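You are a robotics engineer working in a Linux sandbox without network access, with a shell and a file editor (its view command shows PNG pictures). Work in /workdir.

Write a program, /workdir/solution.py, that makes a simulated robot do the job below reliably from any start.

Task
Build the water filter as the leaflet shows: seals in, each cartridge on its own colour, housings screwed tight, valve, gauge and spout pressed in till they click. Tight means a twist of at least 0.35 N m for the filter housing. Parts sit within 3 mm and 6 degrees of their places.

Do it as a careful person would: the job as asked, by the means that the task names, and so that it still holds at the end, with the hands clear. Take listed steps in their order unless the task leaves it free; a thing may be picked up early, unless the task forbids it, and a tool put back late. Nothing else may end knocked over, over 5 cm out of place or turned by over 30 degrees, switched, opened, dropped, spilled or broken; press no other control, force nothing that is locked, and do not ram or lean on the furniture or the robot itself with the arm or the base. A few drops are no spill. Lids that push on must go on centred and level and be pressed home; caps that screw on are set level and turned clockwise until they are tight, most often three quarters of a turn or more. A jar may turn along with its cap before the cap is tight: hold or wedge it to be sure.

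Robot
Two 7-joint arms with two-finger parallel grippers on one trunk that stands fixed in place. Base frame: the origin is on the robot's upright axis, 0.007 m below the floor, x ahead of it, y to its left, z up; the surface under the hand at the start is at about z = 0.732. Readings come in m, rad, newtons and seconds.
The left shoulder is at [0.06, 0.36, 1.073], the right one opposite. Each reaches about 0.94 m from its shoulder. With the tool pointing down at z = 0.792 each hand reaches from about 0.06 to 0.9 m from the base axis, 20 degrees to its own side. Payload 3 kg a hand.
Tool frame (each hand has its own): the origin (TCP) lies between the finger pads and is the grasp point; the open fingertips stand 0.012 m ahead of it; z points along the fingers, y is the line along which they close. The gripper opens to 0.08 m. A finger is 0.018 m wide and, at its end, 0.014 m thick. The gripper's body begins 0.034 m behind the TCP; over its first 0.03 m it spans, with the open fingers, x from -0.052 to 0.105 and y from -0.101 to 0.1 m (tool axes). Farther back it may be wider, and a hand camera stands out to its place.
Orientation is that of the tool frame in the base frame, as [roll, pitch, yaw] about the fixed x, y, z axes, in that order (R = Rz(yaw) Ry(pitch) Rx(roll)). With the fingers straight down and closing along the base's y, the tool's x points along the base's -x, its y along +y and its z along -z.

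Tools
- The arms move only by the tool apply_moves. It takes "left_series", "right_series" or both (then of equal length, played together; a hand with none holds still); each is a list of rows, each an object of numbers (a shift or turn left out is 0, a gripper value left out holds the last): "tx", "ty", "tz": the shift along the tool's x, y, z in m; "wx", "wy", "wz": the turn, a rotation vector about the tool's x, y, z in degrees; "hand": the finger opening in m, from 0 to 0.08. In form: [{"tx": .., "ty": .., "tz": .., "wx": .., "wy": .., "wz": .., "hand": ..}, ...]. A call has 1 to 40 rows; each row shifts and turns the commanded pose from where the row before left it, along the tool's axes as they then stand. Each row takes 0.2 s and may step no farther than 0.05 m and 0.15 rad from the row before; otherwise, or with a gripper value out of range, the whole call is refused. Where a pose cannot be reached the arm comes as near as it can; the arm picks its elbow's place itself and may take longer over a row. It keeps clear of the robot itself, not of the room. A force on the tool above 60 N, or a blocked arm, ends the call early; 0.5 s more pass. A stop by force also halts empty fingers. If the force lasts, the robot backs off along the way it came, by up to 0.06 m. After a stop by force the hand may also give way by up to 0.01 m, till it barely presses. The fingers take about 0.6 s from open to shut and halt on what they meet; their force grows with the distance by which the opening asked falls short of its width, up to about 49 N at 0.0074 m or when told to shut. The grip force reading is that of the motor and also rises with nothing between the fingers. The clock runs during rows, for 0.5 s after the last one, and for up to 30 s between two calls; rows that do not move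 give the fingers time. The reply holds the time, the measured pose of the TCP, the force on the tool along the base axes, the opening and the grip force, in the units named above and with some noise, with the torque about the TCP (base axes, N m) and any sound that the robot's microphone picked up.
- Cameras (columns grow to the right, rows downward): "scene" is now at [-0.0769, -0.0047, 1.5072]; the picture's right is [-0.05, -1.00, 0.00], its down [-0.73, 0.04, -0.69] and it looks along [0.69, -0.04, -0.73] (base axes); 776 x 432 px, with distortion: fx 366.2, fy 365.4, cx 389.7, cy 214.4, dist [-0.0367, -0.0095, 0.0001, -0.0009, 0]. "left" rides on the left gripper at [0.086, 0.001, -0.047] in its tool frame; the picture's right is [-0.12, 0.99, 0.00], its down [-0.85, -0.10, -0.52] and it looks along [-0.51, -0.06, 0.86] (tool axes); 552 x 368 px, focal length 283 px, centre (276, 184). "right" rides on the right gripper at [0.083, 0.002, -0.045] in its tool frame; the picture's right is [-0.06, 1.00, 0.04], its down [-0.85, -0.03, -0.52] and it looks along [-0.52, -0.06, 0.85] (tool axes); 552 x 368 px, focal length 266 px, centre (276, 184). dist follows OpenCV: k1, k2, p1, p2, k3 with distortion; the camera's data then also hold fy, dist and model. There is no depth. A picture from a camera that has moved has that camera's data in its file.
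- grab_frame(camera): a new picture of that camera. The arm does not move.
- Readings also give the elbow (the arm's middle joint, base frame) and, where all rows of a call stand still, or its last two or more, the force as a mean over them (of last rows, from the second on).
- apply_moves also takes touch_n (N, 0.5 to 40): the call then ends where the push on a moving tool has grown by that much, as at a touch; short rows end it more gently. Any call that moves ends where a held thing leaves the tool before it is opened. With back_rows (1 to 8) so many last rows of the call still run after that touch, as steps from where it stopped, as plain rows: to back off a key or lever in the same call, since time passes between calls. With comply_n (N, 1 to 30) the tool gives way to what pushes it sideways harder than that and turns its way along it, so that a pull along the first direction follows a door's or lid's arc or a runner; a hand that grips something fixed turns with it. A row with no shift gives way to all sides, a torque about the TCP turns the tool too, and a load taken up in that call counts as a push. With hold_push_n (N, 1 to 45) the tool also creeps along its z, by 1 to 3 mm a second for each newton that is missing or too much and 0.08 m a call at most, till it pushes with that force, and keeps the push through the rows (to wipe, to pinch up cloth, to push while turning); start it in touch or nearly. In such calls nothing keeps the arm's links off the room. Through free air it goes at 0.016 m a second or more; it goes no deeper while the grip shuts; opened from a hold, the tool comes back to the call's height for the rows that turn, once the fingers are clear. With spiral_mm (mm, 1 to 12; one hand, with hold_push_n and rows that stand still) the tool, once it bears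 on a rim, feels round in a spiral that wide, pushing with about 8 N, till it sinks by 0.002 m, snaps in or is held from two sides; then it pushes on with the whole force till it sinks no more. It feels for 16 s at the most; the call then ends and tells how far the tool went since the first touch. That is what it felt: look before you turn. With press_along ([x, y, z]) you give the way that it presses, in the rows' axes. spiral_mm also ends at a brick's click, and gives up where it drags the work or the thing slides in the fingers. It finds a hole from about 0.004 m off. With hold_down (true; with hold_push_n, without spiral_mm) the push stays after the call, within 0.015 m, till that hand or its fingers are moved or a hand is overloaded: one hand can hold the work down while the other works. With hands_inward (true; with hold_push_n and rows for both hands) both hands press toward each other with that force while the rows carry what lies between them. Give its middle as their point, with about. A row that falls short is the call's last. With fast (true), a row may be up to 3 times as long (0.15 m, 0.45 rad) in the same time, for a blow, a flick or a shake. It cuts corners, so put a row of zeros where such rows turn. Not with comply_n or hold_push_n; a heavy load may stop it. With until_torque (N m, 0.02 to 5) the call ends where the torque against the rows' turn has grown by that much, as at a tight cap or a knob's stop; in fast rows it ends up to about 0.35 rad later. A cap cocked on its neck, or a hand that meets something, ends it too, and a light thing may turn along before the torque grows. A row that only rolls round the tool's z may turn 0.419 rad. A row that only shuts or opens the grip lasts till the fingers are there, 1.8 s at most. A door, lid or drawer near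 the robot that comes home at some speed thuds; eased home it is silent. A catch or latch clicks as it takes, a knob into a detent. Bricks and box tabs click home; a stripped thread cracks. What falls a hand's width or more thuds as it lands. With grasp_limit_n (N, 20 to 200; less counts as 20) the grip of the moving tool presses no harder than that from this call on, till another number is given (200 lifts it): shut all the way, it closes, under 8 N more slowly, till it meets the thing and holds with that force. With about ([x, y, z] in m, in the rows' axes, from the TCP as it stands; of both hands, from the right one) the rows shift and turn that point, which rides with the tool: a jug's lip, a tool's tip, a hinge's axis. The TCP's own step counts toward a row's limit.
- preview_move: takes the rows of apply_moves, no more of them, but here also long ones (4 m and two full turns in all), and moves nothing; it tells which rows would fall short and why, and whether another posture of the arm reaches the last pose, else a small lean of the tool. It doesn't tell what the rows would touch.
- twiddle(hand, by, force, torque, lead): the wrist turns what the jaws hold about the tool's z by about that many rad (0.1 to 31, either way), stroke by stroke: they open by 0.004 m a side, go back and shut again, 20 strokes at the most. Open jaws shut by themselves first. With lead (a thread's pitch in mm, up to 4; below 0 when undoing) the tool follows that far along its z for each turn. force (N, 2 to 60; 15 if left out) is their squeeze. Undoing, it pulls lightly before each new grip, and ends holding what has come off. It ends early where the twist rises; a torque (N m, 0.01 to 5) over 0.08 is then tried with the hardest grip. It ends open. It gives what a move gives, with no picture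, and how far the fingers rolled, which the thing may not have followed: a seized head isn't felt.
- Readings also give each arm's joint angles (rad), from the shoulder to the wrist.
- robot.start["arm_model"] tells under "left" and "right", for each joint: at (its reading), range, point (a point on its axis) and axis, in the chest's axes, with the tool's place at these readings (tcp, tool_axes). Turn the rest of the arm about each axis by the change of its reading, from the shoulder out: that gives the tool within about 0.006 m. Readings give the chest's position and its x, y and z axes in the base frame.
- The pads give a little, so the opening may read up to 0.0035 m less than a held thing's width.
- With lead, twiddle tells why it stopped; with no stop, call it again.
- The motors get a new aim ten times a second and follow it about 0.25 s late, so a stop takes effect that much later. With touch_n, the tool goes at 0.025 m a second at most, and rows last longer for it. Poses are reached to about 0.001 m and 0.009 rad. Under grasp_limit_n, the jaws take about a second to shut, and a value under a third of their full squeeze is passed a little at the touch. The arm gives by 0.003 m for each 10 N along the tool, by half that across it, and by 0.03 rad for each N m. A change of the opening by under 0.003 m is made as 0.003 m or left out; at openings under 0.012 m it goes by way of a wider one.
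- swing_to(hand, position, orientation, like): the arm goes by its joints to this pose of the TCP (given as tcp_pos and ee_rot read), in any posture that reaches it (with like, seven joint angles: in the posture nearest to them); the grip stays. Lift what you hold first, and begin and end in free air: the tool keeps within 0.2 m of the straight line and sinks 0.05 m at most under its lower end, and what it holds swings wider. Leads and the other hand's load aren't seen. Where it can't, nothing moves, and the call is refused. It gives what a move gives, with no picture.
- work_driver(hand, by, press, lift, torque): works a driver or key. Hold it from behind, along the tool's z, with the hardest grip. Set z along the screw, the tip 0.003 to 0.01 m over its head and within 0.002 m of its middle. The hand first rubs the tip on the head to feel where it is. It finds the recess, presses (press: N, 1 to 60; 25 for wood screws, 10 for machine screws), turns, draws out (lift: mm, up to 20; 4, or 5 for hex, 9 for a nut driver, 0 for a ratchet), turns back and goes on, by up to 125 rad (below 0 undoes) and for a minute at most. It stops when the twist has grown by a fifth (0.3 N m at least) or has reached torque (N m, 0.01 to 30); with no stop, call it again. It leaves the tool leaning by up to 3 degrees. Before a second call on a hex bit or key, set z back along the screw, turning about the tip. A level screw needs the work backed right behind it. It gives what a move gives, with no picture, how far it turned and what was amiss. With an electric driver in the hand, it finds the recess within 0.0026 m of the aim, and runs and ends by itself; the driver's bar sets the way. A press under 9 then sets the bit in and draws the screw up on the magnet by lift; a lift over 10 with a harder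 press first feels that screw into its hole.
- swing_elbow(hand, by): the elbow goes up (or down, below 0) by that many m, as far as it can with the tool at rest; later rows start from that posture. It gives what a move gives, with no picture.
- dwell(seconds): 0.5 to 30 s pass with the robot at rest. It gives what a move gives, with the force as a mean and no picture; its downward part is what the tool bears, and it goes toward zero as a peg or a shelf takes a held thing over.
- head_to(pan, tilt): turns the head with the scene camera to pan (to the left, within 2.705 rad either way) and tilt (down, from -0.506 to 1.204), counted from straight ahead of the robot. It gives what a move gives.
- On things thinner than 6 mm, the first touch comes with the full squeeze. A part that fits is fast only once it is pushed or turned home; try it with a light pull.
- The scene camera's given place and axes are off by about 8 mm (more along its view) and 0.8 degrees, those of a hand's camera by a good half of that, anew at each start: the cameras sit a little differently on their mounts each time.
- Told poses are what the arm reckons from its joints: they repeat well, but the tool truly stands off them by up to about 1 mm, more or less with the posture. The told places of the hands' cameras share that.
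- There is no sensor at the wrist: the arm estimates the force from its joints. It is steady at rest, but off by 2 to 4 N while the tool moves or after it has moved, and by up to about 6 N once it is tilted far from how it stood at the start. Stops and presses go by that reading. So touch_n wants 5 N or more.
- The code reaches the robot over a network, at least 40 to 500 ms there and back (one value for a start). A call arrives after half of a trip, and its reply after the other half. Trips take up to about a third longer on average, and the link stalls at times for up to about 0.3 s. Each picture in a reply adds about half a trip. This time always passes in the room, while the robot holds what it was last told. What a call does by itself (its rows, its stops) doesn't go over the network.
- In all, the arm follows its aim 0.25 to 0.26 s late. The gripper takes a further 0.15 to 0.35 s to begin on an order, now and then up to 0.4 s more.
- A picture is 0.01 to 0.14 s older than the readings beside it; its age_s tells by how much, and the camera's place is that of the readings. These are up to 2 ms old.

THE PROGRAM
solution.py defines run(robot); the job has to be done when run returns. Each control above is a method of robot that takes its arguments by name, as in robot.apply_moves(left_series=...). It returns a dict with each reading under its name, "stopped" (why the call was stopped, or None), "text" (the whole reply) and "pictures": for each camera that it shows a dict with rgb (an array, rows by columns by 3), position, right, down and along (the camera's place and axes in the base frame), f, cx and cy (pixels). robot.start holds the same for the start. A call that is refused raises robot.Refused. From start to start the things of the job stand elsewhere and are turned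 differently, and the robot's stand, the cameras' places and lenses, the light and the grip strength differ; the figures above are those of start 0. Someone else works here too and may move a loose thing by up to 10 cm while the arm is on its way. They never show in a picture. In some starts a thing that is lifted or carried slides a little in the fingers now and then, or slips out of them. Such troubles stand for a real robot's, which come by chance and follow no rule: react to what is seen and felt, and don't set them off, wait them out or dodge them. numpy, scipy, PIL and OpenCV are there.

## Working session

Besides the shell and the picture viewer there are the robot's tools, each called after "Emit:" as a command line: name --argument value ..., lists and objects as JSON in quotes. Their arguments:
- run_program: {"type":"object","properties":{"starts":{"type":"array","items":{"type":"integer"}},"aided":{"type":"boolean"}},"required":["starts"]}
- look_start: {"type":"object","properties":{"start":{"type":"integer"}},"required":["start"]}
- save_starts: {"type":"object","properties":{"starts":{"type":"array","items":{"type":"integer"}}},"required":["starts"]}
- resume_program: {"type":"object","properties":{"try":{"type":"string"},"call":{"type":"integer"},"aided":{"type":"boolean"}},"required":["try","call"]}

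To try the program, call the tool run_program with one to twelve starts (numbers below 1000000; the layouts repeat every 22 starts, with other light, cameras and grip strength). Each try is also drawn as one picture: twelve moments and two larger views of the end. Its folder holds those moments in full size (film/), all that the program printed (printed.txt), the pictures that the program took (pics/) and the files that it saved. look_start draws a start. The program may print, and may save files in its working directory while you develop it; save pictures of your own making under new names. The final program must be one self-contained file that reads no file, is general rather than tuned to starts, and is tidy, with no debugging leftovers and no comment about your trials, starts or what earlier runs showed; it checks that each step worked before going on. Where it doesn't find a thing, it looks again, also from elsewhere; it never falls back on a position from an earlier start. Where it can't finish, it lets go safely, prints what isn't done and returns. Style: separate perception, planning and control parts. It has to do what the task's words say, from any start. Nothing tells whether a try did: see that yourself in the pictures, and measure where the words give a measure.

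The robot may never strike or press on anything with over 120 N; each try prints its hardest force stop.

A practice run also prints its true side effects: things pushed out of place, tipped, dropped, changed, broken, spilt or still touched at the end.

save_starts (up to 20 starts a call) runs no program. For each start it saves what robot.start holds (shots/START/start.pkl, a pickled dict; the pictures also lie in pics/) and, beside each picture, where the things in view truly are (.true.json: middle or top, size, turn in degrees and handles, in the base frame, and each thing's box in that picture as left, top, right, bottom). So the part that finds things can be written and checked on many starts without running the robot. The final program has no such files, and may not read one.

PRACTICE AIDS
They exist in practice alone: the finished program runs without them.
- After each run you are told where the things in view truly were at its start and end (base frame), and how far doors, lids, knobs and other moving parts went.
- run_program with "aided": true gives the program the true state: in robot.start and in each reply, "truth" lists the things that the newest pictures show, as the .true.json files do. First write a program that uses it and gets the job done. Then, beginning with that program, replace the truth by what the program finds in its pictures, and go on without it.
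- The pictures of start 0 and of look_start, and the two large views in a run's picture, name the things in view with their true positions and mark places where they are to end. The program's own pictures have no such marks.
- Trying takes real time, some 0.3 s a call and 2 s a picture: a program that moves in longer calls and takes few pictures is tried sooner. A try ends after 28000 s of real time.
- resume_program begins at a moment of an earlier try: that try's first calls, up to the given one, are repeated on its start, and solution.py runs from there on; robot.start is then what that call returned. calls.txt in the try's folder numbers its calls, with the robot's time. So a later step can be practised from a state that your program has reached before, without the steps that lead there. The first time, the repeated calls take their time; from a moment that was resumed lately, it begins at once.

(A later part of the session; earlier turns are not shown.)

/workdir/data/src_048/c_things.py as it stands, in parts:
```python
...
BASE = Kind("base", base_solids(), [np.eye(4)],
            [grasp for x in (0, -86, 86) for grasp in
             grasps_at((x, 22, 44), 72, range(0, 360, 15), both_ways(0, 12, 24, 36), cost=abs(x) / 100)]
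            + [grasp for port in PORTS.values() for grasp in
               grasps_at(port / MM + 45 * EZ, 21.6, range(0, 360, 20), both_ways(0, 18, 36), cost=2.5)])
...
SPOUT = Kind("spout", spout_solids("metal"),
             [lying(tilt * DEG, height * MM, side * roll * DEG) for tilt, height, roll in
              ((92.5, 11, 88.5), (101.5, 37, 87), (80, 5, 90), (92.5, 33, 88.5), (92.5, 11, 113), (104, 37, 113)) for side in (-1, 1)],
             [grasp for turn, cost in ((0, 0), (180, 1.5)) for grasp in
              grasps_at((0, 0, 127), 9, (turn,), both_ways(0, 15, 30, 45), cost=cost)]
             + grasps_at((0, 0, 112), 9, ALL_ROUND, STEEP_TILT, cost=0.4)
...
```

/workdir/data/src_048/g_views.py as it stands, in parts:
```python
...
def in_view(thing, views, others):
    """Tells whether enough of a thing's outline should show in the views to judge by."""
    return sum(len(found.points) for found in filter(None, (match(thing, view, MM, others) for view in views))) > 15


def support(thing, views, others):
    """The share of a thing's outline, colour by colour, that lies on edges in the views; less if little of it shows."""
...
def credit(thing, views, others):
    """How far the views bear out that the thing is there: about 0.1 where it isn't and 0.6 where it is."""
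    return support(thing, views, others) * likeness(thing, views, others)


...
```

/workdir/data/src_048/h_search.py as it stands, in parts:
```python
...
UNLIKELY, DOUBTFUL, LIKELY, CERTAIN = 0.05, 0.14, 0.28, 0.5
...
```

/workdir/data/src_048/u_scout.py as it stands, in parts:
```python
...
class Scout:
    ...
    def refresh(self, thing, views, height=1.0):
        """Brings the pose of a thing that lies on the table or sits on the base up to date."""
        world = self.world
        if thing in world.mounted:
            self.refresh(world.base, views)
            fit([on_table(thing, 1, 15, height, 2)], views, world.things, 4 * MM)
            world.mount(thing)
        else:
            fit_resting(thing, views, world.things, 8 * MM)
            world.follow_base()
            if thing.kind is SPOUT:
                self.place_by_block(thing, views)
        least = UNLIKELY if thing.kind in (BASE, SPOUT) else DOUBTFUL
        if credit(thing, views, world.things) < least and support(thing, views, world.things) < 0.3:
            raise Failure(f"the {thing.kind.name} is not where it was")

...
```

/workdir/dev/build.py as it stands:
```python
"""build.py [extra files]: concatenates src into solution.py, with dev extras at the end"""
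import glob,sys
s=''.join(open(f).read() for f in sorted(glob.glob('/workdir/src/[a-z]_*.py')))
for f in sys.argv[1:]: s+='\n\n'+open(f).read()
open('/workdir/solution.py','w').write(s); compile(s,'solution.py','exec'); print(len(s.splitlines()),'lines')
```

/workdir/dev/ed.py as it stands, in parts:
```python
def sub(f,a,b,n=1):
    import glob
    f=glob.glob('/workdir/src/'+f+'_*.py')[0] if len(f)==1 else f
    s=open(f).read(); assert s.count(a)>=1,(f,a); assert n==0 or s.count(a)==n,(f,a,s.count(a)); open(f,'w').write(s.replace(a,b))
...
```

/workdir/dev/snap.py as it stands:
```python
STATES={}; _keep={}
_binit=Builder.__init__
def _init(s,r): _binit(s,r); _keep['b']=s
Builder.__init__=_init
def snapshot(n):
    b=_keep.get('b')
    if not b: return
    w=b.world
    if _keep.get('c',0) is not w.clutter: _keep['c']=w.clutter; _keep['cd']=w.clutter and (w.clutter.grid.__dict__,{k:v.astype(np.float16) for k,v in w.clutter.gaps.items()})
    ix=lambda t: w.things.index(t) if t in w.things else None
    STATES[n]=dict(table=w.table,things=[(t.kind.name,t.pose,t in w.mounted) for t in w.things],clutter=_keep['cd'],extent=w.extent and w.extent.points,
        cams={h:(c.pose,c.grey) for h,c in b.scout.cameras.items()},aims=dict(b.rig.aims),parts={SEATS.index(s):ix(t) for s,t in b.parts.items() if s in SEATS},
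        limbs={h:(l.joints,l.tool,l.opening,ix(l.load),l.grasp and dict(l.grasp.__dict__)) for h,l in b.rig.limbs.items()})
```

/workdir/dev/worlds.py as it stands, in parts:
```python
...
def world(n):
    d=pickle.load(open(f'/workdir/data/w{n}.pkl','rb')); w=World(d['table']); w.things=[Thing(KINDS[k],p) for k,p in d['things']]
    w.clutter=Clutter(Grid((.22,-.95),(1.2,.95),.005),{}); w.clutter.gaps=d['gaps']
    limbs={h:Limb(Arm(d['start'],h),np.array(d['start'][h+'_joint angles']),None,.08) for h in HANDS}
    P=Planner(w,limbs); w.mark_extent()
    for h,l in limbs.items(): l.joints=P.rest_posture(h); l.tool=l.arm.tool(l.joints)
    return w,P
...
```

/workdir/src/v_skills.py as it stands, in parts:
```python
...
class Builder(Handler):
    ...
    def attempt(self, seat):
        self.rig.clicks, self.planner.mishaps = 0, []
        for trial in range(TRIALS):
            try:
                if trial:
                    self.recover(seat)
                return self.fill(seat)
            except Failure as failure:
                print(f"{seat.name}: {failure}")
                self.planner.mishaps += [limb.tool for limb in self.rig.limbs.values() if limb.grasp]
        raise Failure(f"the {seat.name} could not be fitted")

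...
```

```bash
cd /workdir && python - <<'E'
exec(open('dev/ed.py').read())
sub('u','''        if credit(thing, views, world.things) < least and support(thing, views, world.things) < 0.3:
''','''        if credit(thing, views, world.things) < least and support(thing, views, world.things) < 0.24 and in_view(thing, views, world.things):
''')
sub('v','''self.planner.mishaps += [limb.tool for limb in self.rig.limbs.values() if limb.grasp]''','''self.planner.mishaps += [limb.tool for limb in self.rig.limbs.values()]''')
sub('u','''        least = UNLIKELY if thing.kind in (BASE, SPOUT) else DOUBTFUL
        if credit(thing, views, world.things) < least and support(thing, views, world.things) < 0.24 and in_view(thing, views, world.things):
''','''        least, evidence = UNLIKELY if thing.kind in (BASE, SPOUT) else DOUBTFUL, (thing, views, world.things)
        if credit(*evidence) < least and support(*evidence) < 0.24 and in_view(*evidence):
''')
E
cat src/h_search.py
```

```text
PROBES = 32
COCKED = [np.eye(4), *pose(axes=rotation(8 * DEG * heading(circle(8))))]
UNLIKELY, DOUBTFUL, LIKELY, CERTAIN = 0.05, 0.14, 0.28, 0.5


def score_of(pair):
    return pair[0]


class Grid:
    """Square cells over a part of the table."""

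    def __init__(self, low, high, step):
        self.low, self.step = np.array(low[:2]), step
        self.shape = tuple(int(count) + 1 for count in (np.array(high[:2]) - self.low) / step)

    def cells(self, points):
        cells = np.clip(np.round((points[..., :2] - self.low) / self.step), 0, np.array(self.shape) - 1).astype(int)
        return cells[..., 0], cells[..., 1]

    def points(self, height):
        x, y = np.indices(self.shape) * self.step + self.low[:, None, None]
        return np.stack([x, y, np.full(self.shape, height)], -1)


def leaflet_probes():
    """Points on both sides of the foot and of the two flanks of a leaflet's board."""
    along, up = np.linspace(-0.19, 0.19, 16)[:, None] * EX, np.linspace(0.023, 0.207, 9)[:, None] * EZ
    return [("paper", 2.0, apply(BOARD, along + 0.023 * EZ), apply(BOARD, along) - 0.018 * EY)] + [
        ("paper", 1.0, apply(BOARD, up + side * 0.195 * EX), apply(BOARD, up + side * 0.225 * EX)) for side in (-1, 1)]


@cache
def probes(kind, rest):
    """For each colour of a resting thing: its weight, points within it and points just beside it."""
    if kind is LEAFLET:
        return leaflet_probes()
    frame, half = kind.rests[rest], kind.reach + 3 * kind.grain
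    cells, solids = Grid((-half, -half), (half, half), kind.grain / 3).points(0), Thing(kind, frame).looks
    tops, feet = (np.array([side - side * solid.first_hit(apply(inverse(frame), cells + side * EZ), -side * frame[2, :3])
                            for solid in solids]) for side in (1, -1))
    uppermost = np.where(np.isfinite(tops.max(0)), tops.argmax(0), -1)
    groups = []
    for colour in sorted({solid.colour for solid in solids}):
        patch = np.isin(uppermost, [index for index, solid in enumerate(solids) if solid.colour == colour])
        depth = ndimage.distance_transform_edt(patch)
        if depth.max() < 2:
            continue
        distance, nearest = ndimage.distance_transform_edt(~patch, return_indices=True)
        sets = []
        for zone in (depth >= min(depth.max(), 2), (distance >= 3) & (distance <= 5)):
            chosen = np.random.default_rng(0).permutation(np.argwhere(zone))[:PROBES].T
            owners = tuple(nearest[:, chosen[0], chosen[1]])
            top, foot = (heights[(uppermost[owners], *owners)] for heights in (tops, feet))
            shares = np.resize((0.95, 0.5, 0.95, 0.25), len(top))
            sets.append(cells[tuple(chosen)] + (foot + shares * (top - foot))[:, None] * EZ)
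        groups.append((colour, patch.sum() ** 0.25, *sets))
    return groups


class Search:
    """Looks over a part of the table for resting things, by the colours that all views agree on."""

    def __init__(self, views, world, low, high):
        self.views, self.world, self.low, self.high = views, world, low, high
        self.scenes = [view.scene(world.things) for view in views]

    def layers(self, grid, colour, height, alone=False):
        """For each view, how much it shows a colour at each cell of a level grid and whether it shows the cell at all.

        Nothing shows before a known thing that may look the same.
        """
        points = grid.points(height).astype(np.float32)
        distinct = ~np.isin(COLOURS, ("paper", colour, "white" if colour in ("table", "paper", "metal") else ""))
        distinct[COLOURS.index("table")] = True
        for view, (depths, behind) in zip(self.views, self.scenes):
            flat = view.flattened(np.dstack([view.colours[colour], depths * distinct[behind]]), grid, height)
            ahead = points @ view.pose[:3, 2].astype(np.float32) - np.float32(place(view.pose) @ view.pose[:3, 2])
            yield flat[..., 0], flat[..., 1] > np.maximum(ahead - 0.006, 8 if alone else 0.01)

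    def agreement(self, grid, colour, height):
        values, seen = map(np.array, zip(*self.layers(grid, colour, height)))
        count = seen.sum(0, dtype=np.float32)
        if colour == "table":
            value = (values * seen).max(0) * ramp(count, -0.5, min(len(self.views), 2))
        else:
            value = np.exp((np.log(values + 0.08) * seen).sum(0) / np.maximum(count, 1)) - 0.08
        trust = count / (count + 0.7)
        return np.dstack([value * trust, trust])

    def candidates(self, kind, rests):
        """The likeliest poses of a kind, among the given ways in which it may rest."""
        grid, found = Grid(self.low, self.high, kind.grain), []
        rim, (lines, columns) = int(1.5 * kind.reach / grid.step) + 5, grid.shape

        @cache
        def layer(colour, level):
            return np.pad(self.agreement(grid, colour, self.world.table + 2 * grid.step * level), ((rim,), (rim,), (0,)))

        def mean(colour, points, yaw, unseen):
            total = np.zeros(grid.shape + (2,), np.float32)
            for line, column, level in np.round(points @ about(EZ, yaw).T / grid.step / (1, 1, 2) + (rim, rim, 0)).astype(int):
                total += layer(colour, level)[line:line + lines, column:column + columns]
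            return (total[..., 0] + unseen * 0.15 * len(points)) / (total[..., 1] + 0.15 * len(points))

        on_top = ramp(mean("table", 1.4 * kind.reach * heading(circle(PROBES)), 0, 0), *((0, 0.25) if kind is LEAFLET else (0.2, 0.65)))
        for index in rests:
            rest = kind.rests[index]
            yaws = circle(1 if kind.round and abs(rest[2, 2]) > 0.99 else min(int(3 * kind.reach / grid.step), 72))
            groups = probes(kind, index)
            scores = np.array([sum(weight * np.log(np.maximum(mean(colour, inner, yaw, 0) - mean(colour, outer, yaw, 0.3), 0) + 0.1)
                                   for colour, weight, inner, outer in groups) for yaw in yaws], np.float32)
            scores = (np.exp(scores / sum(group[1] for group in groups)) - 0.1) * on_top
            apart = int(0.6 * kind.reach / grid.step) | 1
            tops = ndimage.maximum_filter(scores, (len(yaws) // 4 | 1, apart, apart), mode=("wrap", "nearest", "nearest"))
            peaks = np.argwhere((scores == tops) & (scores > 0.06))
            for rank, peak in enumerate(sorted(map(tuple, peaks), key=lambda peak: -scores[peak])[:20]):
                frame = flat_pose(*(grid.low + grid.step * np.array(peak[1:])), self.world.table, yaws[peak[0]]) @ rest
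                found.append((scores[peak] / (3 + rank + 2 * index), scores[peak], Thing(kind, frame)))
        return [guess[1:] for guess in sorted(found, key=score_of, reverse=True)]

    def sift(self, guesses):
        """Of the first guesses those that stand clear of the known things, each slid into place, the best first."""
        known = self.world.things
        free = itertools.islice((guess for guess in guesses if not any(map(guess[1].overlaps, known))), 20)
        found = [(score if thing.kind is LEAFLET else score ** 0.5 * slide(thing, self.views, known, thing.kind.reach / 20, (8, 8, 0)),
                  thing) for score, thing in free]
        return sorted(found, key=score_of, reverse=True)

    def best(self, guesses, **doubt):
        """Fits the first guesses, and gives the best with its credit."""
        known, best = self.world.things, (0.0, 0.0, None)
        for score, thing in guesses[:5]:
            reach = min(0.2 * thing.kind.reach, 0.025)
            for share in (1, 0.5):
                fit_resting(thing, self.views, known, share * reach, shift=1.5 * reach / MM, **doubt)
            if not any(map(thing.overlaps, known)):
                trust = credit(thing, self.views, known)
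                best = max(best, (trust * np.sqrt(score), trust, thing), key=score_of)
            if best[1] > CERTAIN:
                break
        return best[1:]

    def find(self, kind):
        """The best supported resting thing of a kind that is not known yet, with its credit."""
        result = self.best(self.sift(self.candidates(kind, range(min(kind.usual, len(kind.rests))))))
        if result[0] < LIKELY and len(kind.rests) > kind.usual:
            trust, thing = self.best(self.sift(self.candidates(kind, range(kind.usual, len(kind.rests)))))
            result = max(result, (0.6 * trust, thing), key=score_of)
        return result

    def in_block(self):
        """The spout as it stands in its block, with its credit. Chrome shows faintly, so a fit at the very hole counts threefold."""
        known, spouts = self.world.things, []
        for block in self.world.all_of(BLOCK):
            fit_resting(block, self.views, known, 4 * MM)
            spouts += [Thing(SPOUT, frame) for frame in block.pose @ SPOUT_IN_BLOCK]
        exact = [(3 * credit(spout, self.views, known), spout) for spout in spouts]
        return max([*exact, self.best([(1, replace(spout)) for spout in spouts], tilt=3)], key=score_of)

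    def patches(self, kind, count):
        """The points in space round which the views agree best on a kind's most telling colour."""
        grid, balls = Grid(self.low, self.high, 3 * MM), kind.mark.balls()
        size = (balls[:, :3].std(0).max() + balls[:, 3].mean() / 2) / grid.step
        volume = np.dstack([self.agreement(grid, kind.mark.colour, self.world.table + level * grid.step)[..., 0] for level in range(34)])
        volume = ndimage.gaussian_filter(volume ** 2, size, mode="constant") - ndimage.gaussian_filter(volume ** 2, 2 * size)
        peaks = np.argwhere((volume == ndimage.maximum_filter(volume, 9)) & (volume > 0.1 * volume.max()))
        return [(*grid.low, self.world.table) + grid.step * peak for peak in peaks[np.argsort(-volume[tuple(peaks.T)])[:count]]]

    def settle(self, things):
        """Fits guesses that may lie any way, and gives the best with its credit."""
        known, found = self.world.things, [(0.0, None)]
        for thing in things:
            for share in (0.2, 0.1):
                fit([Unknown(thing, 5, 20)], self.views, known, share * thing.kind.reach)
            if thing.kind.lowest(thing.pose) > self.world.table - 3 * MM and not any(map(thing.overlaps, known)):
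                found.append((credit(thing, self.views, known), thing))
        return max(found, key=score_of)

    def scattered(self, kind):
        """Guesses at a thing that lies any way round the patches of its colour, each slid into place, the best first."""
        turns, guesses = pose(axes=Rotation.random(200 if kind.round else 600, random_state=0).as_matrix()), []
        if len(kind.solids) == 1:
            turns = turns[turns[:, 2, 2] > 0]
        for point, turn in itertools.product(self.patches(kind, 2), turns):
            thing = Thing(kind, pose(point) @ turn @ pose(-kind.mark.balls()[:, :3].mean(0)))
            if -8 * MM < kind.lowest(thing.pose) - self.world.table < COLLAR_TOP + 8 * MM:
                guesses.append((slide(thing, self.views, self.world.things, kind.reach / 14, (2, 2, 2)), thing))
        return sorted(guesses, key=score_of, reverse=True)

    def tumbled(self, kind):
        """The best supported thing of a kind in any pose, lying on or leaning against something, with its credit."""
        guesses = self.sift(self.candidates(kind, range(kind.usual, len(kind.rests)))) if kind is SPOUT else self.scattered(kind)
        trust, best = self.settle(thing for _, thing in guesses[:20])
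        shakes = pose(kind.middle, rotation(np.random.default_rng(0).normal(0, (0.15, 0.15, 0.6), (12, 3)))) @ pose(-kind.middle)
        return max((trust, best), self.settle(Thing(kind, best.pose @ shake) for shake in shakes if best), key=score_of)

    def in_seat(self, seat):
        """The part that best fits the views in a seat, at any depth, turned any way or cocked, with its credit."""
        known, kind, found = self.world.things, seat.kind, []
        heights = spread((seat.loose - seat.home) / 2, 5 * MM) + (seat.loose + seat.home) / 2
        for height, turn in itertools.product(heights, COCKED if kind is HOUSING else turned(EZ, circle(1 if kind.round else 12))):
            part = Thing(kind, seat.frame(self.world.base, height) @ turn)
            fit([on_table(part, 1.5, 20, 6, 8)], self.views, known)
            found.append((credit(part, self.views, known) * (kind is SEAL or seat.holds(self.world.base, part, 2)), part))
        return max(found, key=score_of)

    def clutter(self):
        """Where something stands that has no model."""
        grid = Grid(self.low, self.high, 5 * MM)
        shares = []
        for colour in ("table", "paper"):
            values, seen = map(np.array, zip(*self.layers(grid, colour, self.world.table + 0.03, alone=True)))
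            shares.append(((values * seen).sum(0) + 0.2 * (colour == "table")) / (seen.sum(0) + 0.2))
        taken, points = shares[0] < 0.55, grid.points(self.world.table + 0.015)
        for thing in self.world.things:
            taken &= thing.kind.distance(apply(inverse(thing.pose), points)) > 0.014
        taken = ndimage.binary_opening(ndimage.binary_closing(taken, iterations=2), iterations=3)
        wide = ndimage.binary_opening(taken, iterations=13)
        tall = ndimage.binary_opening(taken & (shares[1] > 0.3), iterations=7)
        return Clutter(grid, {0.04: taken & ~wide, 0.14: tall})


class Clutter:
    """Upright blocks of given heights over cells of a grid."""

    def __init__(self, grid, blocks):
        self.grid = grid
        self.gaps = {height: ndimage.distance_transform_edt(~cells) * grid.step - 8 * MM
                     for height, cells in blocks.items() if cells.any()}

    def distance(self, points, height):
        cells = self.grid.cells(points)
        return np.min([np.maximum(gaps[cells], height - top) for top, gaps in self.gaps.items()], axis=0, initial=np.inf)
```

```bash
cd /workdir && python dev/build.py dev/x_rec.py && python -c "import runpy; runpy.run_path('solution.py')" && python dev/lint.py | tail -1; cp -r src data/src_049
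```

```text
2915 lines
[]
```

Emit:
run_program --starts '[176,177,178,179,180,189,192,194]' --aided true

```text
start 176: the program ran to its end; ended at 1446 s after 681 calls; force stops 0; side effects: none; picture: runs/049_start176/film.png
truly, at the start (base frame, m): filter base middle [0.551, 0.109, 0.757], turned 156.0 degrees; red seal middle [0.815, 0.125, 0.748], turned 16.0 degrees; white sediment cartridge middle [0.809, 0.287, 0.782], turned -25.0 degrees; red seal middle [0.828, 0.041, 0.748], turned -172.0 degrees; black carbon cartridge middle [0.565, 0.253, 0.782], turned -127.0 degrees; red seal middle [0.839, -0.046, 0.748], turned 169.0 degrees; orange mineral cartridge middle [0.701, 0.247, 0.782], turned 111.0 degrees; filter housing middle [0.576, -0.221, 0.761], turned -19.0 degrees; filter housing middle [0.695, -0.127, 0.761], turned 43.0 degrees; filter housing middle [0.781, -0.416, 0.761], turned 54.0 degrees; inlet valve middle [0.678, -0.311, 0.74], turned -131.0 degrees; pressure gauge middle [0.507, -0.08, 0.749], turned 27.0 degrees; swan neck spout middle [0.787, -0.295, 0.815], turned -107.0 degrees; cardamom cup middle [0.647, 0.375, 0.749], turned 15.0 degrees; chilli cup middle [0.771, 0.37, 0.749], turned -45.0 degrees; seal rest middle [0.828, 0.043, 0.739], turned -85.0 degrees
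truly, at the end (base frame, m): filter base middle [0.546, 0.104, 0.757], turned 156.0 degrees; white sediment cartridge middle [0.615, 0.048, 0.81], turned -55.0 degrees; black carbon cartridge middle [0.537, 0.084, 0.81], turned -157.0 degrees; orange mineral cartridge middle [0.459, 0.118, 0.81], turned 93.0 degrees; filter housing middle [0.458, 0.119, 0.828], turned 104.0 degrees; filter housing middle [0.615, 0.048, 0.828], turned -150.0 degrees; filter housing middle [0.537, 0.083, 0.828], turned 149.0 degrees; inlet valve middle [0.675, 0.094, 0.787], turned 155.0 degrees; pressure gauge middle [0.603, 0.126, 0.782], turned 156.0 degrees; swan neck spout middle [0.433, 0.202, 0.838], turned 156.0 degrees
681 The water filter is built.
681 real 2869 cpu 295 mem 660

start 177: the program ran to its end; ended at 1548 s after 757 calls; force stops 0; side effects: none; picture: runs/049_start177/film.png
truly, at the start (base frame, m): filter base middle [0.54, 0.081, 0.742], turned 6.0 degrees; red seal middle [0.793, 0.174, 0.733], turned -174.0 degrees; white sediment cartridge middle [0.666, 0.291, 0.767], turned 157.0 degrees; red seal middle [0.78, 0.096, 0.733], turned 172.0 degrees; black carbon cartridge middle [0.724, 0.341, 0.767], turned -125.0 degrees; red seal middle [0.77, 0.002, 0.733], turned 179.0 degrees; orange mineral cartridge middle [0.735, -0.067, 0.767], turned 159.0 degrees; filter housing middle [0.479, -0.106, 0.745], turned 98.0 degrees; filter housing middle [0.44, -0.195, 0.745], turned 81.0 degrees; filter housing middle [0.433, 0.264, 0.781], turned -160.0 degrees; inlet valve middle [0.602, -0.245, 0.724], turned 105.0 degrees; pressure gauge middle [0.846, -0.183, 0.729], turned 101.0 degrees; swan neck spout middle [0.744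, -0.263, 0.799], turned -109.0 degrees; fittings block middle [0.688, -0.211, 0.728], turned -109.0 degrees; cardamom cup middle [0.594, 0.433, 0.734], turned -30.0 degrees; chilli cup middle [0.716, 0.429, 0.734], turned -30.0 degrees
truly, at the end (base frame, m): filter base middle [0.537, 0.08, 0.742], turned 7.0 degrees; white sediment cartridge middle [0.449, 0.091, 0.795], turned -30.0 degrees; black carbon cartridge middle [0.534, 0.102, 0.795], turned -157.0 degrees; red seal middle [0.62, 0.112, 0.747], turned 113.0 degrees; orange mineral cartridge middle [0.62, 0.113, 0.795], turned -180.0 degrees; filter housing middle [0.449, 0.091, 0.813], turned -179.0 degrees; filter housing middle [0.534, 0.102, 0.813], turned -150.0 degrees; filter housing middle [0.62, 0.112, 0.813], turned 164.0 degrees; inlet valve middle [0.421, 0.021, 0.771], turned 7.0 degrees; pressure gauge middle [0.5, 0.031, 0.767], turned 7.0 degrees; swan neck spout middle [0.684, 0.054, 0.823], turned 7.0 degrees
443 valve: the valve is not where it was
757 The water filter is built.
757 real 3084 cpu 379 mem 663

start 178: the program ran to its end; ended at 1859 s after 813 calls; force stops 0; side effects: none; picture: runs/049_start178/film.png
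truly, at the start (base frame, m): filter base middle [0.569, 0.209, 0.759], turned -119.0 degrees; red seal middle [0.791, 0.284, 0.75], turned 154.0 degrees; white sediment cartridge middle [0.55, 0.43, 0.784], turned -177.0 degrees; red seal middle [0.766, 0.195, 0.75], turned -4.0 degrees; black carbon cartridge middle [0.724, 0.386, 0.784], turned -147.0 degrees; red seal middle [0.747, 0.113, 0.75], turned -21.0 degrees; orange mineral cartridge middle [0.808, 0.368, 0.784], turned -50.0 degrees; filter housing middle [0.48, 0.008, 0.762], turned -79.0 degrees; filter housing middle [0.544, -0.178, 0.762], turned 3.0 degrees; filter housing middle [0.758, -0.184, 0.762], turned 58.0 degrees; inlet valve middle [0.753, -0.06, 0.744], turned 68.0 degrees; pressure gauge middle [0.744, 0.006, 0.751], turned -61.0 degrees; swan neck spout middle [0.825, -0.148, 0.817], turned -97.0 degrees; fittings block middle [0.759, -0.109, 0.745], turned -97.0 degrees; cardamom cup middle [0.636, 0.513, 0.751], turned 12.0 degrees; chilli cup middle [0.742, 0.47, 0.751], turned 9.0 degrees
truly, at the end (base frame, m): filter base middle [0.566, 0.206, 0.759], turned -119.0 degrees; red seal middle [0.585, 0.196, 0.764], turned 40.0 degrees; white sediment cartridge middle [0.627, 0.271, 0.812], turned 159.0 degrees; red seal middle [0.627, 0.272, 0.764], turned -76.0 degrees; black carbon cartridge middle [0.586, 0.196, 0.812], turned -165.0 degrees; orange mineral cartridge middle [0.543, 0.12, 0.812], turned -69.0 degrees; filter housing middle [0.585, 0.196, 0.83], turned -146.0 degrees; filter housing middle [0.627, 0.271, 0.83], turned -150.0 degrees; filter housing middle [0.543, 0.121, 0.83], turned -157.0 degrees; inlet valve middle [0.587, 0.335, 0.789], turned -119.0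 degrees; pressure gauge middle [0.548, 0.265, 0.784], turned -119.0 degrees; swan neck spout middle [0.458, 0.103, 0.84], turned -120.0 degrees
296 housing at the white spigot: the housing slipped out of the fingers
546 valve: no valve can be taken as it lies
813 The water filter is built.
813 real 3761 cpu 840 mem 666

start 179: the program ran to its end; ended at 1507 s after 704 calls; force stops 0; side effects: none; picture: runs/049_start179/film.png
truly, at the start (base frame, m): filter base middle [0.525, -0.204, 0.757], turned 174.0 degrees; red seal middle [0.806, -0.085, 0.748], turned -17.0 degrees; white sediment cartridge middle [0.71, 0.026, 0.782], turned -141.0 degrees; red seal middle [0.78, -0.167, 0.748], turned -17.0 degrees; black carbon cartridge middle [0.85, -0.011, 0.782], turned 67.0 degrees; red seal middle [0.755, -0.249, 0.748], turned -17.0 degrees; orange mineral cartridge middle [0.607, -0.323, 0.782], turned -133.0 degrees; filter housing middle [0.64, -0.001, 0.796], turned 147.0 degrees; filter housing middle [0.797, -0.525, 0.76], turned -29.0 degrees; filter housing middle [0.725, -0.386, 0.76], turned -130.0 degrees; inlet valve middle [0.612, -0.559, 0.74], turned -90.0 degrees; pressure gauge middle [0.457, -0.363, 0.745], turned -2.0 degrees; swan neck spout middle [0.694, -0.532, 0.815], turned -113.0 degrees; fittings block middle [0.641, -0.477, 0.743], turned -113.0 degrees; cardamom cup middle [0.708, 0.108, 0.749], turned -34.0 degrees
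truly, at the end (base frame, m): filter base middle [0.522, -0.205, 0.757], turned 174.0 degrees; red seal middle [0.434, -0.217, 0.762], turned 174.0 degrees; white sediment cartridge middle [0.606, -0.236, 0.81], turned -118.0 degrees; black carbon cartridge middle [0.519, -0.226, 0.81], turned -143.0 degrees; red seal middle [0.52, -0.227, 0.762], turned 71.0 degrees; orange mineral cartridge middle [0.434, -0.217, 0.81], turned -54.0 degrees; filter housing middle [0.434, -0.217, 0.828], turned 109.0 degrees; filter housing middle [0.519, -0.227, 0.828], turned -88.0 degrees; filter housing middle [0.605, -0.236, 0.828], turned -137.0 degrees; inlet valve middle [0.648, -0.175, 0.786], turned 173.0 degrees; pressure gauge middle [0.569, -0.166, 0.782], turned 174.0 degrees; swan neck spout middle [0.385, -0.145, 0.838], turned 173.0 degrees
704 The water filter is built.
704 real 2944 cpu 314 mem 666

start 180: the program ran to its end; ended at 1435 s after 744 calls; force stops 0; side effects: none; picture: runs/049_start180/film.png
truly, at the start (base frame, m): filter base middle [0.664, -0.159, 0.756], turned -89.0 degrees; red seal middle [0.827, -0.073, 0.747], turned -168.0 degrees; white sediment cartridge middle [0.817, 0.044, 0.781], turned 112.0 degrees; red seal middle [0.815, -0.159, 0.747], turned -1.0 degrees; black carbon cartridge middle [0.721, 0.055, 0.781], turned 33.0 degrees; red seal middle [0.811, -0.243, 0.747], turned 10.0 degrees; orange mineral cartridge middle [0.542, -0.037, 0.781], turned 24.0 degrees; filter housing middle [0.463, -0.413, 0.76], turned -4.0 degrees; filter housing middle [0.762, -0.369, 0.76], turned -107.0 degrees; filter housing middle [0.571, -0.337, 0.76], turned 44.0 degrees; inlet valve middle [0.686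, -0.451, 0.739], turned -98.0 degrees; pressure gauge middle [0.518, -0.527, 0.744], turned -32.0 degrees; swan neck spout middle [0.778, -0.575, 0.814], turned -103.0 degrees; chilli cup middle [0.812, 0.127, 0.748], turned -12.0 degrees; cardamom cup middle [0.699, 0.193, 0.748], turned 38.0 degrees; turmeric cup middle [0.904, 0.106, 0.748], turned -164.0 degrees
truly, at the end (base frame, m): filter base middle [0.661, -0.158, 0.756], turned -88.0 degrees; red seal middle [0.686, -0.244, 0.761], turned 138.0 degrees; white sediment cartridge middle [0.68, -0.072, 0.809], turned 20.0 degrees; red seal middle [0.684, -0.158, 0.761], turned 96.0 degrees; black carbon cartridge middle [0.684, -0.158, 0.809], turned 19.0 degrees; red seal middle [0.68, -0.072, 0.761], turned -42.0 degrees; orange mineral cartridge middle [0.686, -0.244, 0.809], turned -4.0 degrees; filter housing middle [0.68, -0.072, 0.827], turned 39.0 degrees; filter housing middle [0.683, -0.158, 0.827], turned 150.0 degrees; filter housing middle [0.686, -0.244, 0.827], turned -140.0 degrees; inlet valve middle [0.613, -0.037, 0.786], turned -88.0 degrees; pressure gauge middle [0.616, -0.117, 0.781], turned -88.0 degrees; swan neck spout middle [0.622, -0.303, 0.837], turned -88.0 degrees
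86 seal at the white spigot: the seal is not properly between the fingers
744 The water filter is built.
744 real 2902 cpu 389 mem 668

start 189: the program ran to its end; ended at 1803 s after 760 calls; force stops 0; side effects: none; picture: runs/049_start189/film.png
truly, at the start (base frame, m): filter base middle [0.788, -0.051, 0.758], turned 121.0 degrees; red seal middle [0.702, -0.176, 0.749], turned 32.0 degrees; white sediment cartridge middle [0.92, 0.098, 0.783], turned 178.0 degrees; red seal middle [0.658, -0.099, 0.749], turned -119.0 degrees; black carbon cartridge middle [0.944, -0.162, 0.783], turned -109.0 degrees; red seal middle [0.624, -0.02, 0.749], turned -168.0 degrees; orange mineral cartridge middle [0.737, -0.262, 0.783], turned 31.0 degrees; filter housing middle [0.895, 0.183, 0.762], turned 78.0 degrees; filter housing middle [0.695, 0.107, 0.762], turned 120.0 degrees; filter housing middle [0.581, 0.076, 0.797], turned 16.0 degrees; inlet valve middle [0.66, 0.324, 0.741], turned -142.0 degrees; pressure gauge middle [0.76, 0.281, 0.75], turned 111.0 degrees; swan neck spout middle [0.571, 0.248, 0.816], turned 94.0 degrees; leaflet middle [0.541, -0.246, 0.866], turned 106.0 degrees; fittings block middle [0.643, 0.222, 0.744], turned 94.0 degrees; seal rest middle [0.66, -0.098, 0.74], turned 117.0 degrees
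truly, at the end (base frame, m): filter base middle [0.789, -0.052, 0.758], turned 122.0 degrees; white sediment cartridge middle [0.816, -0.136, 0.811], turned 174.0 degrees; black carbon cartridge middle [0.771, -0.063, 0.811], turned -12.0 degrees; red seal middle [0.725, 0.01, 0.763], turned 109.0 degrees; orange mineral cartridge middle [0.725, 0.011, 0.811], turned 55.0 degrees; filter housing middle [0.977, 0.152, 0.762], turned 71.0 degrees; filter housing middle [0.77, -0.063, 0.829], turned 85.0 degrees; filter housing middle [0.815, -0.136, 0.829], turned -89.0 degrees; inlet valve middle [0.66, 0.324, 0.741], turned -142.0 degrees; pressure gauge middle [0.76, 0.281, 0.75], turned 111.0 degrees; swan neck spout middle [0.571, 0.248, 0.816], turned 94.0 degrees
231 housing at the black spigot: the housing is not where it was
429 housing at the orange spigot: no housing can be taken as it lies
477 housing at the orange spigot: no housing can be taken as it lies
526 housing at the orange spigot: no housing can be taken as it lies
574 housing at the orange spigot: no housing can be taken as it lies
622 housing at the orange spigot: no housing can be taken as it lies
664 housing at the orange spigot: no housing can be taken as it lies
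712 housing at the orange spigot: no housing can be taken as it lies
757 housing at the orange spigot: no housing can be taken as it lies
757 Stopped: the housing at the orange spigot could not be fitted.
760 Not done: housing at the orange spigot, valve, gauge, spout.
760 real 3202 cpu 694 mem 678

start 192: the program ran to its end; ended at 1978 s after 878 calls; force stops 0; side effects: none; picture: runs/049_start192/film.png
truly, at the start (base frame, m): filter base middle [0.785, -0.292, 0.743], turned 3.0 degrees; red seal middle [0.606, -0.341, 0.734], turned 6.0 degrees; white sediment cartridge middle [0.803, -0.423, 0.768], turned -172.0 degrees; red seal middle [0.581, -0.268, 0.734], turned -129.0 degrees; black carbon cartridge middle [0.518, -0.341, 0.768], turned -94.0 degrees; red seal middle [0.553, -0.184, 0.734], turned 37.0 degrees; orange mineral cartridge middle [0.666, -0.406, 0.768], turned -137.0 degrees; filter housing middle [0.844, 0.034, 0.746], turned -136.0 degrees; filter housing middle [0.693, -0.025, 0.746], turned 40.0 degrees; filter housing middle [0.313, 0.122, 0.746], turned 171.0 degrees; inlet valve middle [0.738, 0.215, 0.725], turned -111.0 degrees; pressure gauge middle [0.698, -0.151, 0.735], turned 17.0 degrees; swan neck spout middle [0.514, 0.112, 0.8], turned 108.0 degrees; leaflet middle [0.353, -0.193, 0.85], turned 92.0 degrees; turmeric cup middle [0.557, -0.471, 0.735], turned 81.0 degrees; seal rest middle [0.579, -0.264, 0.725], turned 110.0 degrees
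truly, at the end (base frame, m): filter base middle [0.805, -0.304, 0.743], turned -60.0 degrees; white sediment cartridge middle [0.781, -0.219, 0.796], turned 53.0 degrees; black carbon cartridge middle [0.824, -0.294, 0.796], turned 132.0 degrees; orange mineral cartridge middle [0.868, -0.368, 0.796], turned 104.0 degrees; filter housing middle [0.867, -0.368, 0.814], turned 179.0 degrees; filter housing middle [0.781, -0.219, 0.814], turned 23.0 degrees; filter housing middle [0.824, -0.293, 0.814], turned -118.0 degrees; inlet valve middle [0.706, -0.22, 0.772], turned -62.0 degrees; pressure gauge middle [0.746, -0.289, 0.768], turned -61.0 degrees; swan neck spout middle [0.838, -0.45, 0.824], turned -60.0 degrees; leaflet middle [0.371, -0.743, 0.85], turned 92.0 degrees
56 seal at the black spigot: the fingers met something on their way to the base
93 seal at the black spigot: the fingers met something on their way to the base
878 The water filter is built.
878 real 3953 cpu 512 mem 661

start 194: the program ran to its end; ended at 1419 s after 734 calls; force stops 0; side effects: none; picture: runs/049_start194/film.png
truly, at the start (base frame, m): filter base middle [0.484, 0.163, 0.741], turned -17.0 degrees; red seal middle [0.716, 0.19, 0.732], turned -15.0 degrees; white sediment cartridge middle [0.594, 0.327, 0.766], turned 53.0 degrees; red seal middle [0.714, 0.105, 0.732], turned -22.0 degrees; black carbon cartridge middle [0.751, 0.28, 0.766], turned 26.0 degrees; red seal middle [0.708, 0.013, 0.732], turned -166.0 degrees; orange mineral cartridge middle [0.666, 0.326, 0.766], turned 112.0 degrees; filter housing middle [0.632, -0.047, 0.744], turned 70.0 degrees; filter housing middle [0.439, -0.257, 0.744], turned -77.0 degrees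; filter housing middle [0.819, -0.105, 0.78], turned 152.0 degrees; inlet valve middle [0.426, -0.033, 0.724], turned -172.0 degrees; pressure gauge middle [0.742, -0.076, 0.733], turned 14.0 degrees; swan neck spout middle [0.746, -0.222, 0.799], turned -90.0 degrees; fittings block middle [0.676, -0.191, 0.727], turned -90.0 degrees; cardamom cup middle [0.592, 0.399, 0.733], turned 51.0 degrees; seal rest middle [0.715, 0.101, 0.723], turned -93.0 degrees
truly, at the end (base frame, m): filter base middle [0.478, 0.16, 0.741], turned -16.0 degrees; white sediment cartridge middle [0.403, 0.206, 0.794], turned -64.0 degrees; black carbon cartridge middle [0.485, 0.181, 0.794], turned -82.0 degrees; orange mineral cartridge middle [0.567, 0.158, 0.794], turned 100.0 degrees; filter housing middle [0.402, 0.206, 0.812], turned 169.0 degrees; filter housing middle [0.485, 0.181, 0.812], turned 51.0 degrees; filter housing middle [0.567, 0.157, 0.812], turned -111.0 degrees; inlet valve middle [0.348, 0.153, 0.771], turned -16.0 degrees; pressure gauge middle [0.425, 0.13, 0.766], turned -16.0 degrees; swan neck spout middle [0.603, 0.077, 0.822], turned -17.0 degrees
232 housing at the black spigot: the housing is not where it was
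734 The water filter is built.
734 real 2878 cpu 357 mem 661
```

```bash
cd /workdir && ls src dev runs | head -120 && wc -l src/*.py
```

```text
dev:
__pycache__
a.png
b.png
b1.py
b1.sh
b2.py
b3.py
b4.py
b5.py
b6.py
b7.py
build.py
c0.py
c1.py
c2.py
c3.py
c4.py
c5.py
c6.py
c7.py
cams0.pkl
ed.py
fake.py
hooks.py
kin0.py
l0.py
layouts.py
lg.py
lint.py
load.py
m0.png
m1.png
m2.png
m2.py
m3.png
m_base.py
m_hand.py
m_parts.py
meas.py
mont.py
o.txt
o1.txt
o2.txt
p1.py
p2.py
p3.py
p4.py
pp.py
q1.py
q2.py
q3.py
q4.py
q5.py
q6.py
replay.py
show.py
show_survey.py
snap.py
st11.pkl
st18.pkl
st18b.pkl
state.py
survey.pkl
t1.py
t10.py
t11.py
t12.py
t13.py
t14.py
t15.py
t16.py
t2.py
t5.py
t6.py
t7.py
t8.py
t9.py
t_ik.py
t_k.py
t_route.py
t_s.py
vis.py
worlds.py
x_dither.py
x_drop.py
x_force.py
x_keep.py
x_rec.py
x_short.py
x_survey.py
x_twist.py
xlib.py

runs:
002_start1
004_start0
005_start0
006_start11
007_start18
008_start18
009_start18
010_start18
011_start18
012_start18
013_start18
015_start0
015_start7
016_start19
016_start7
017_start0
017_start1
017_start10
017_start2
017_start3
017_start4
017_start5
017_start6
017_start8
017_start9
   325 src/a_geom.py
   127 src/b_models.py
   288 src/c_things.py
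    78 src/f_world.py
   390 src/g_views.py
   236 src/h_search.py
   246 src/m_planning.py
   256 src/n_moves.py
   153 src/t_rig.py
   363 src/u_scout.py
   393 src/v_skills.py
  2855 total
```

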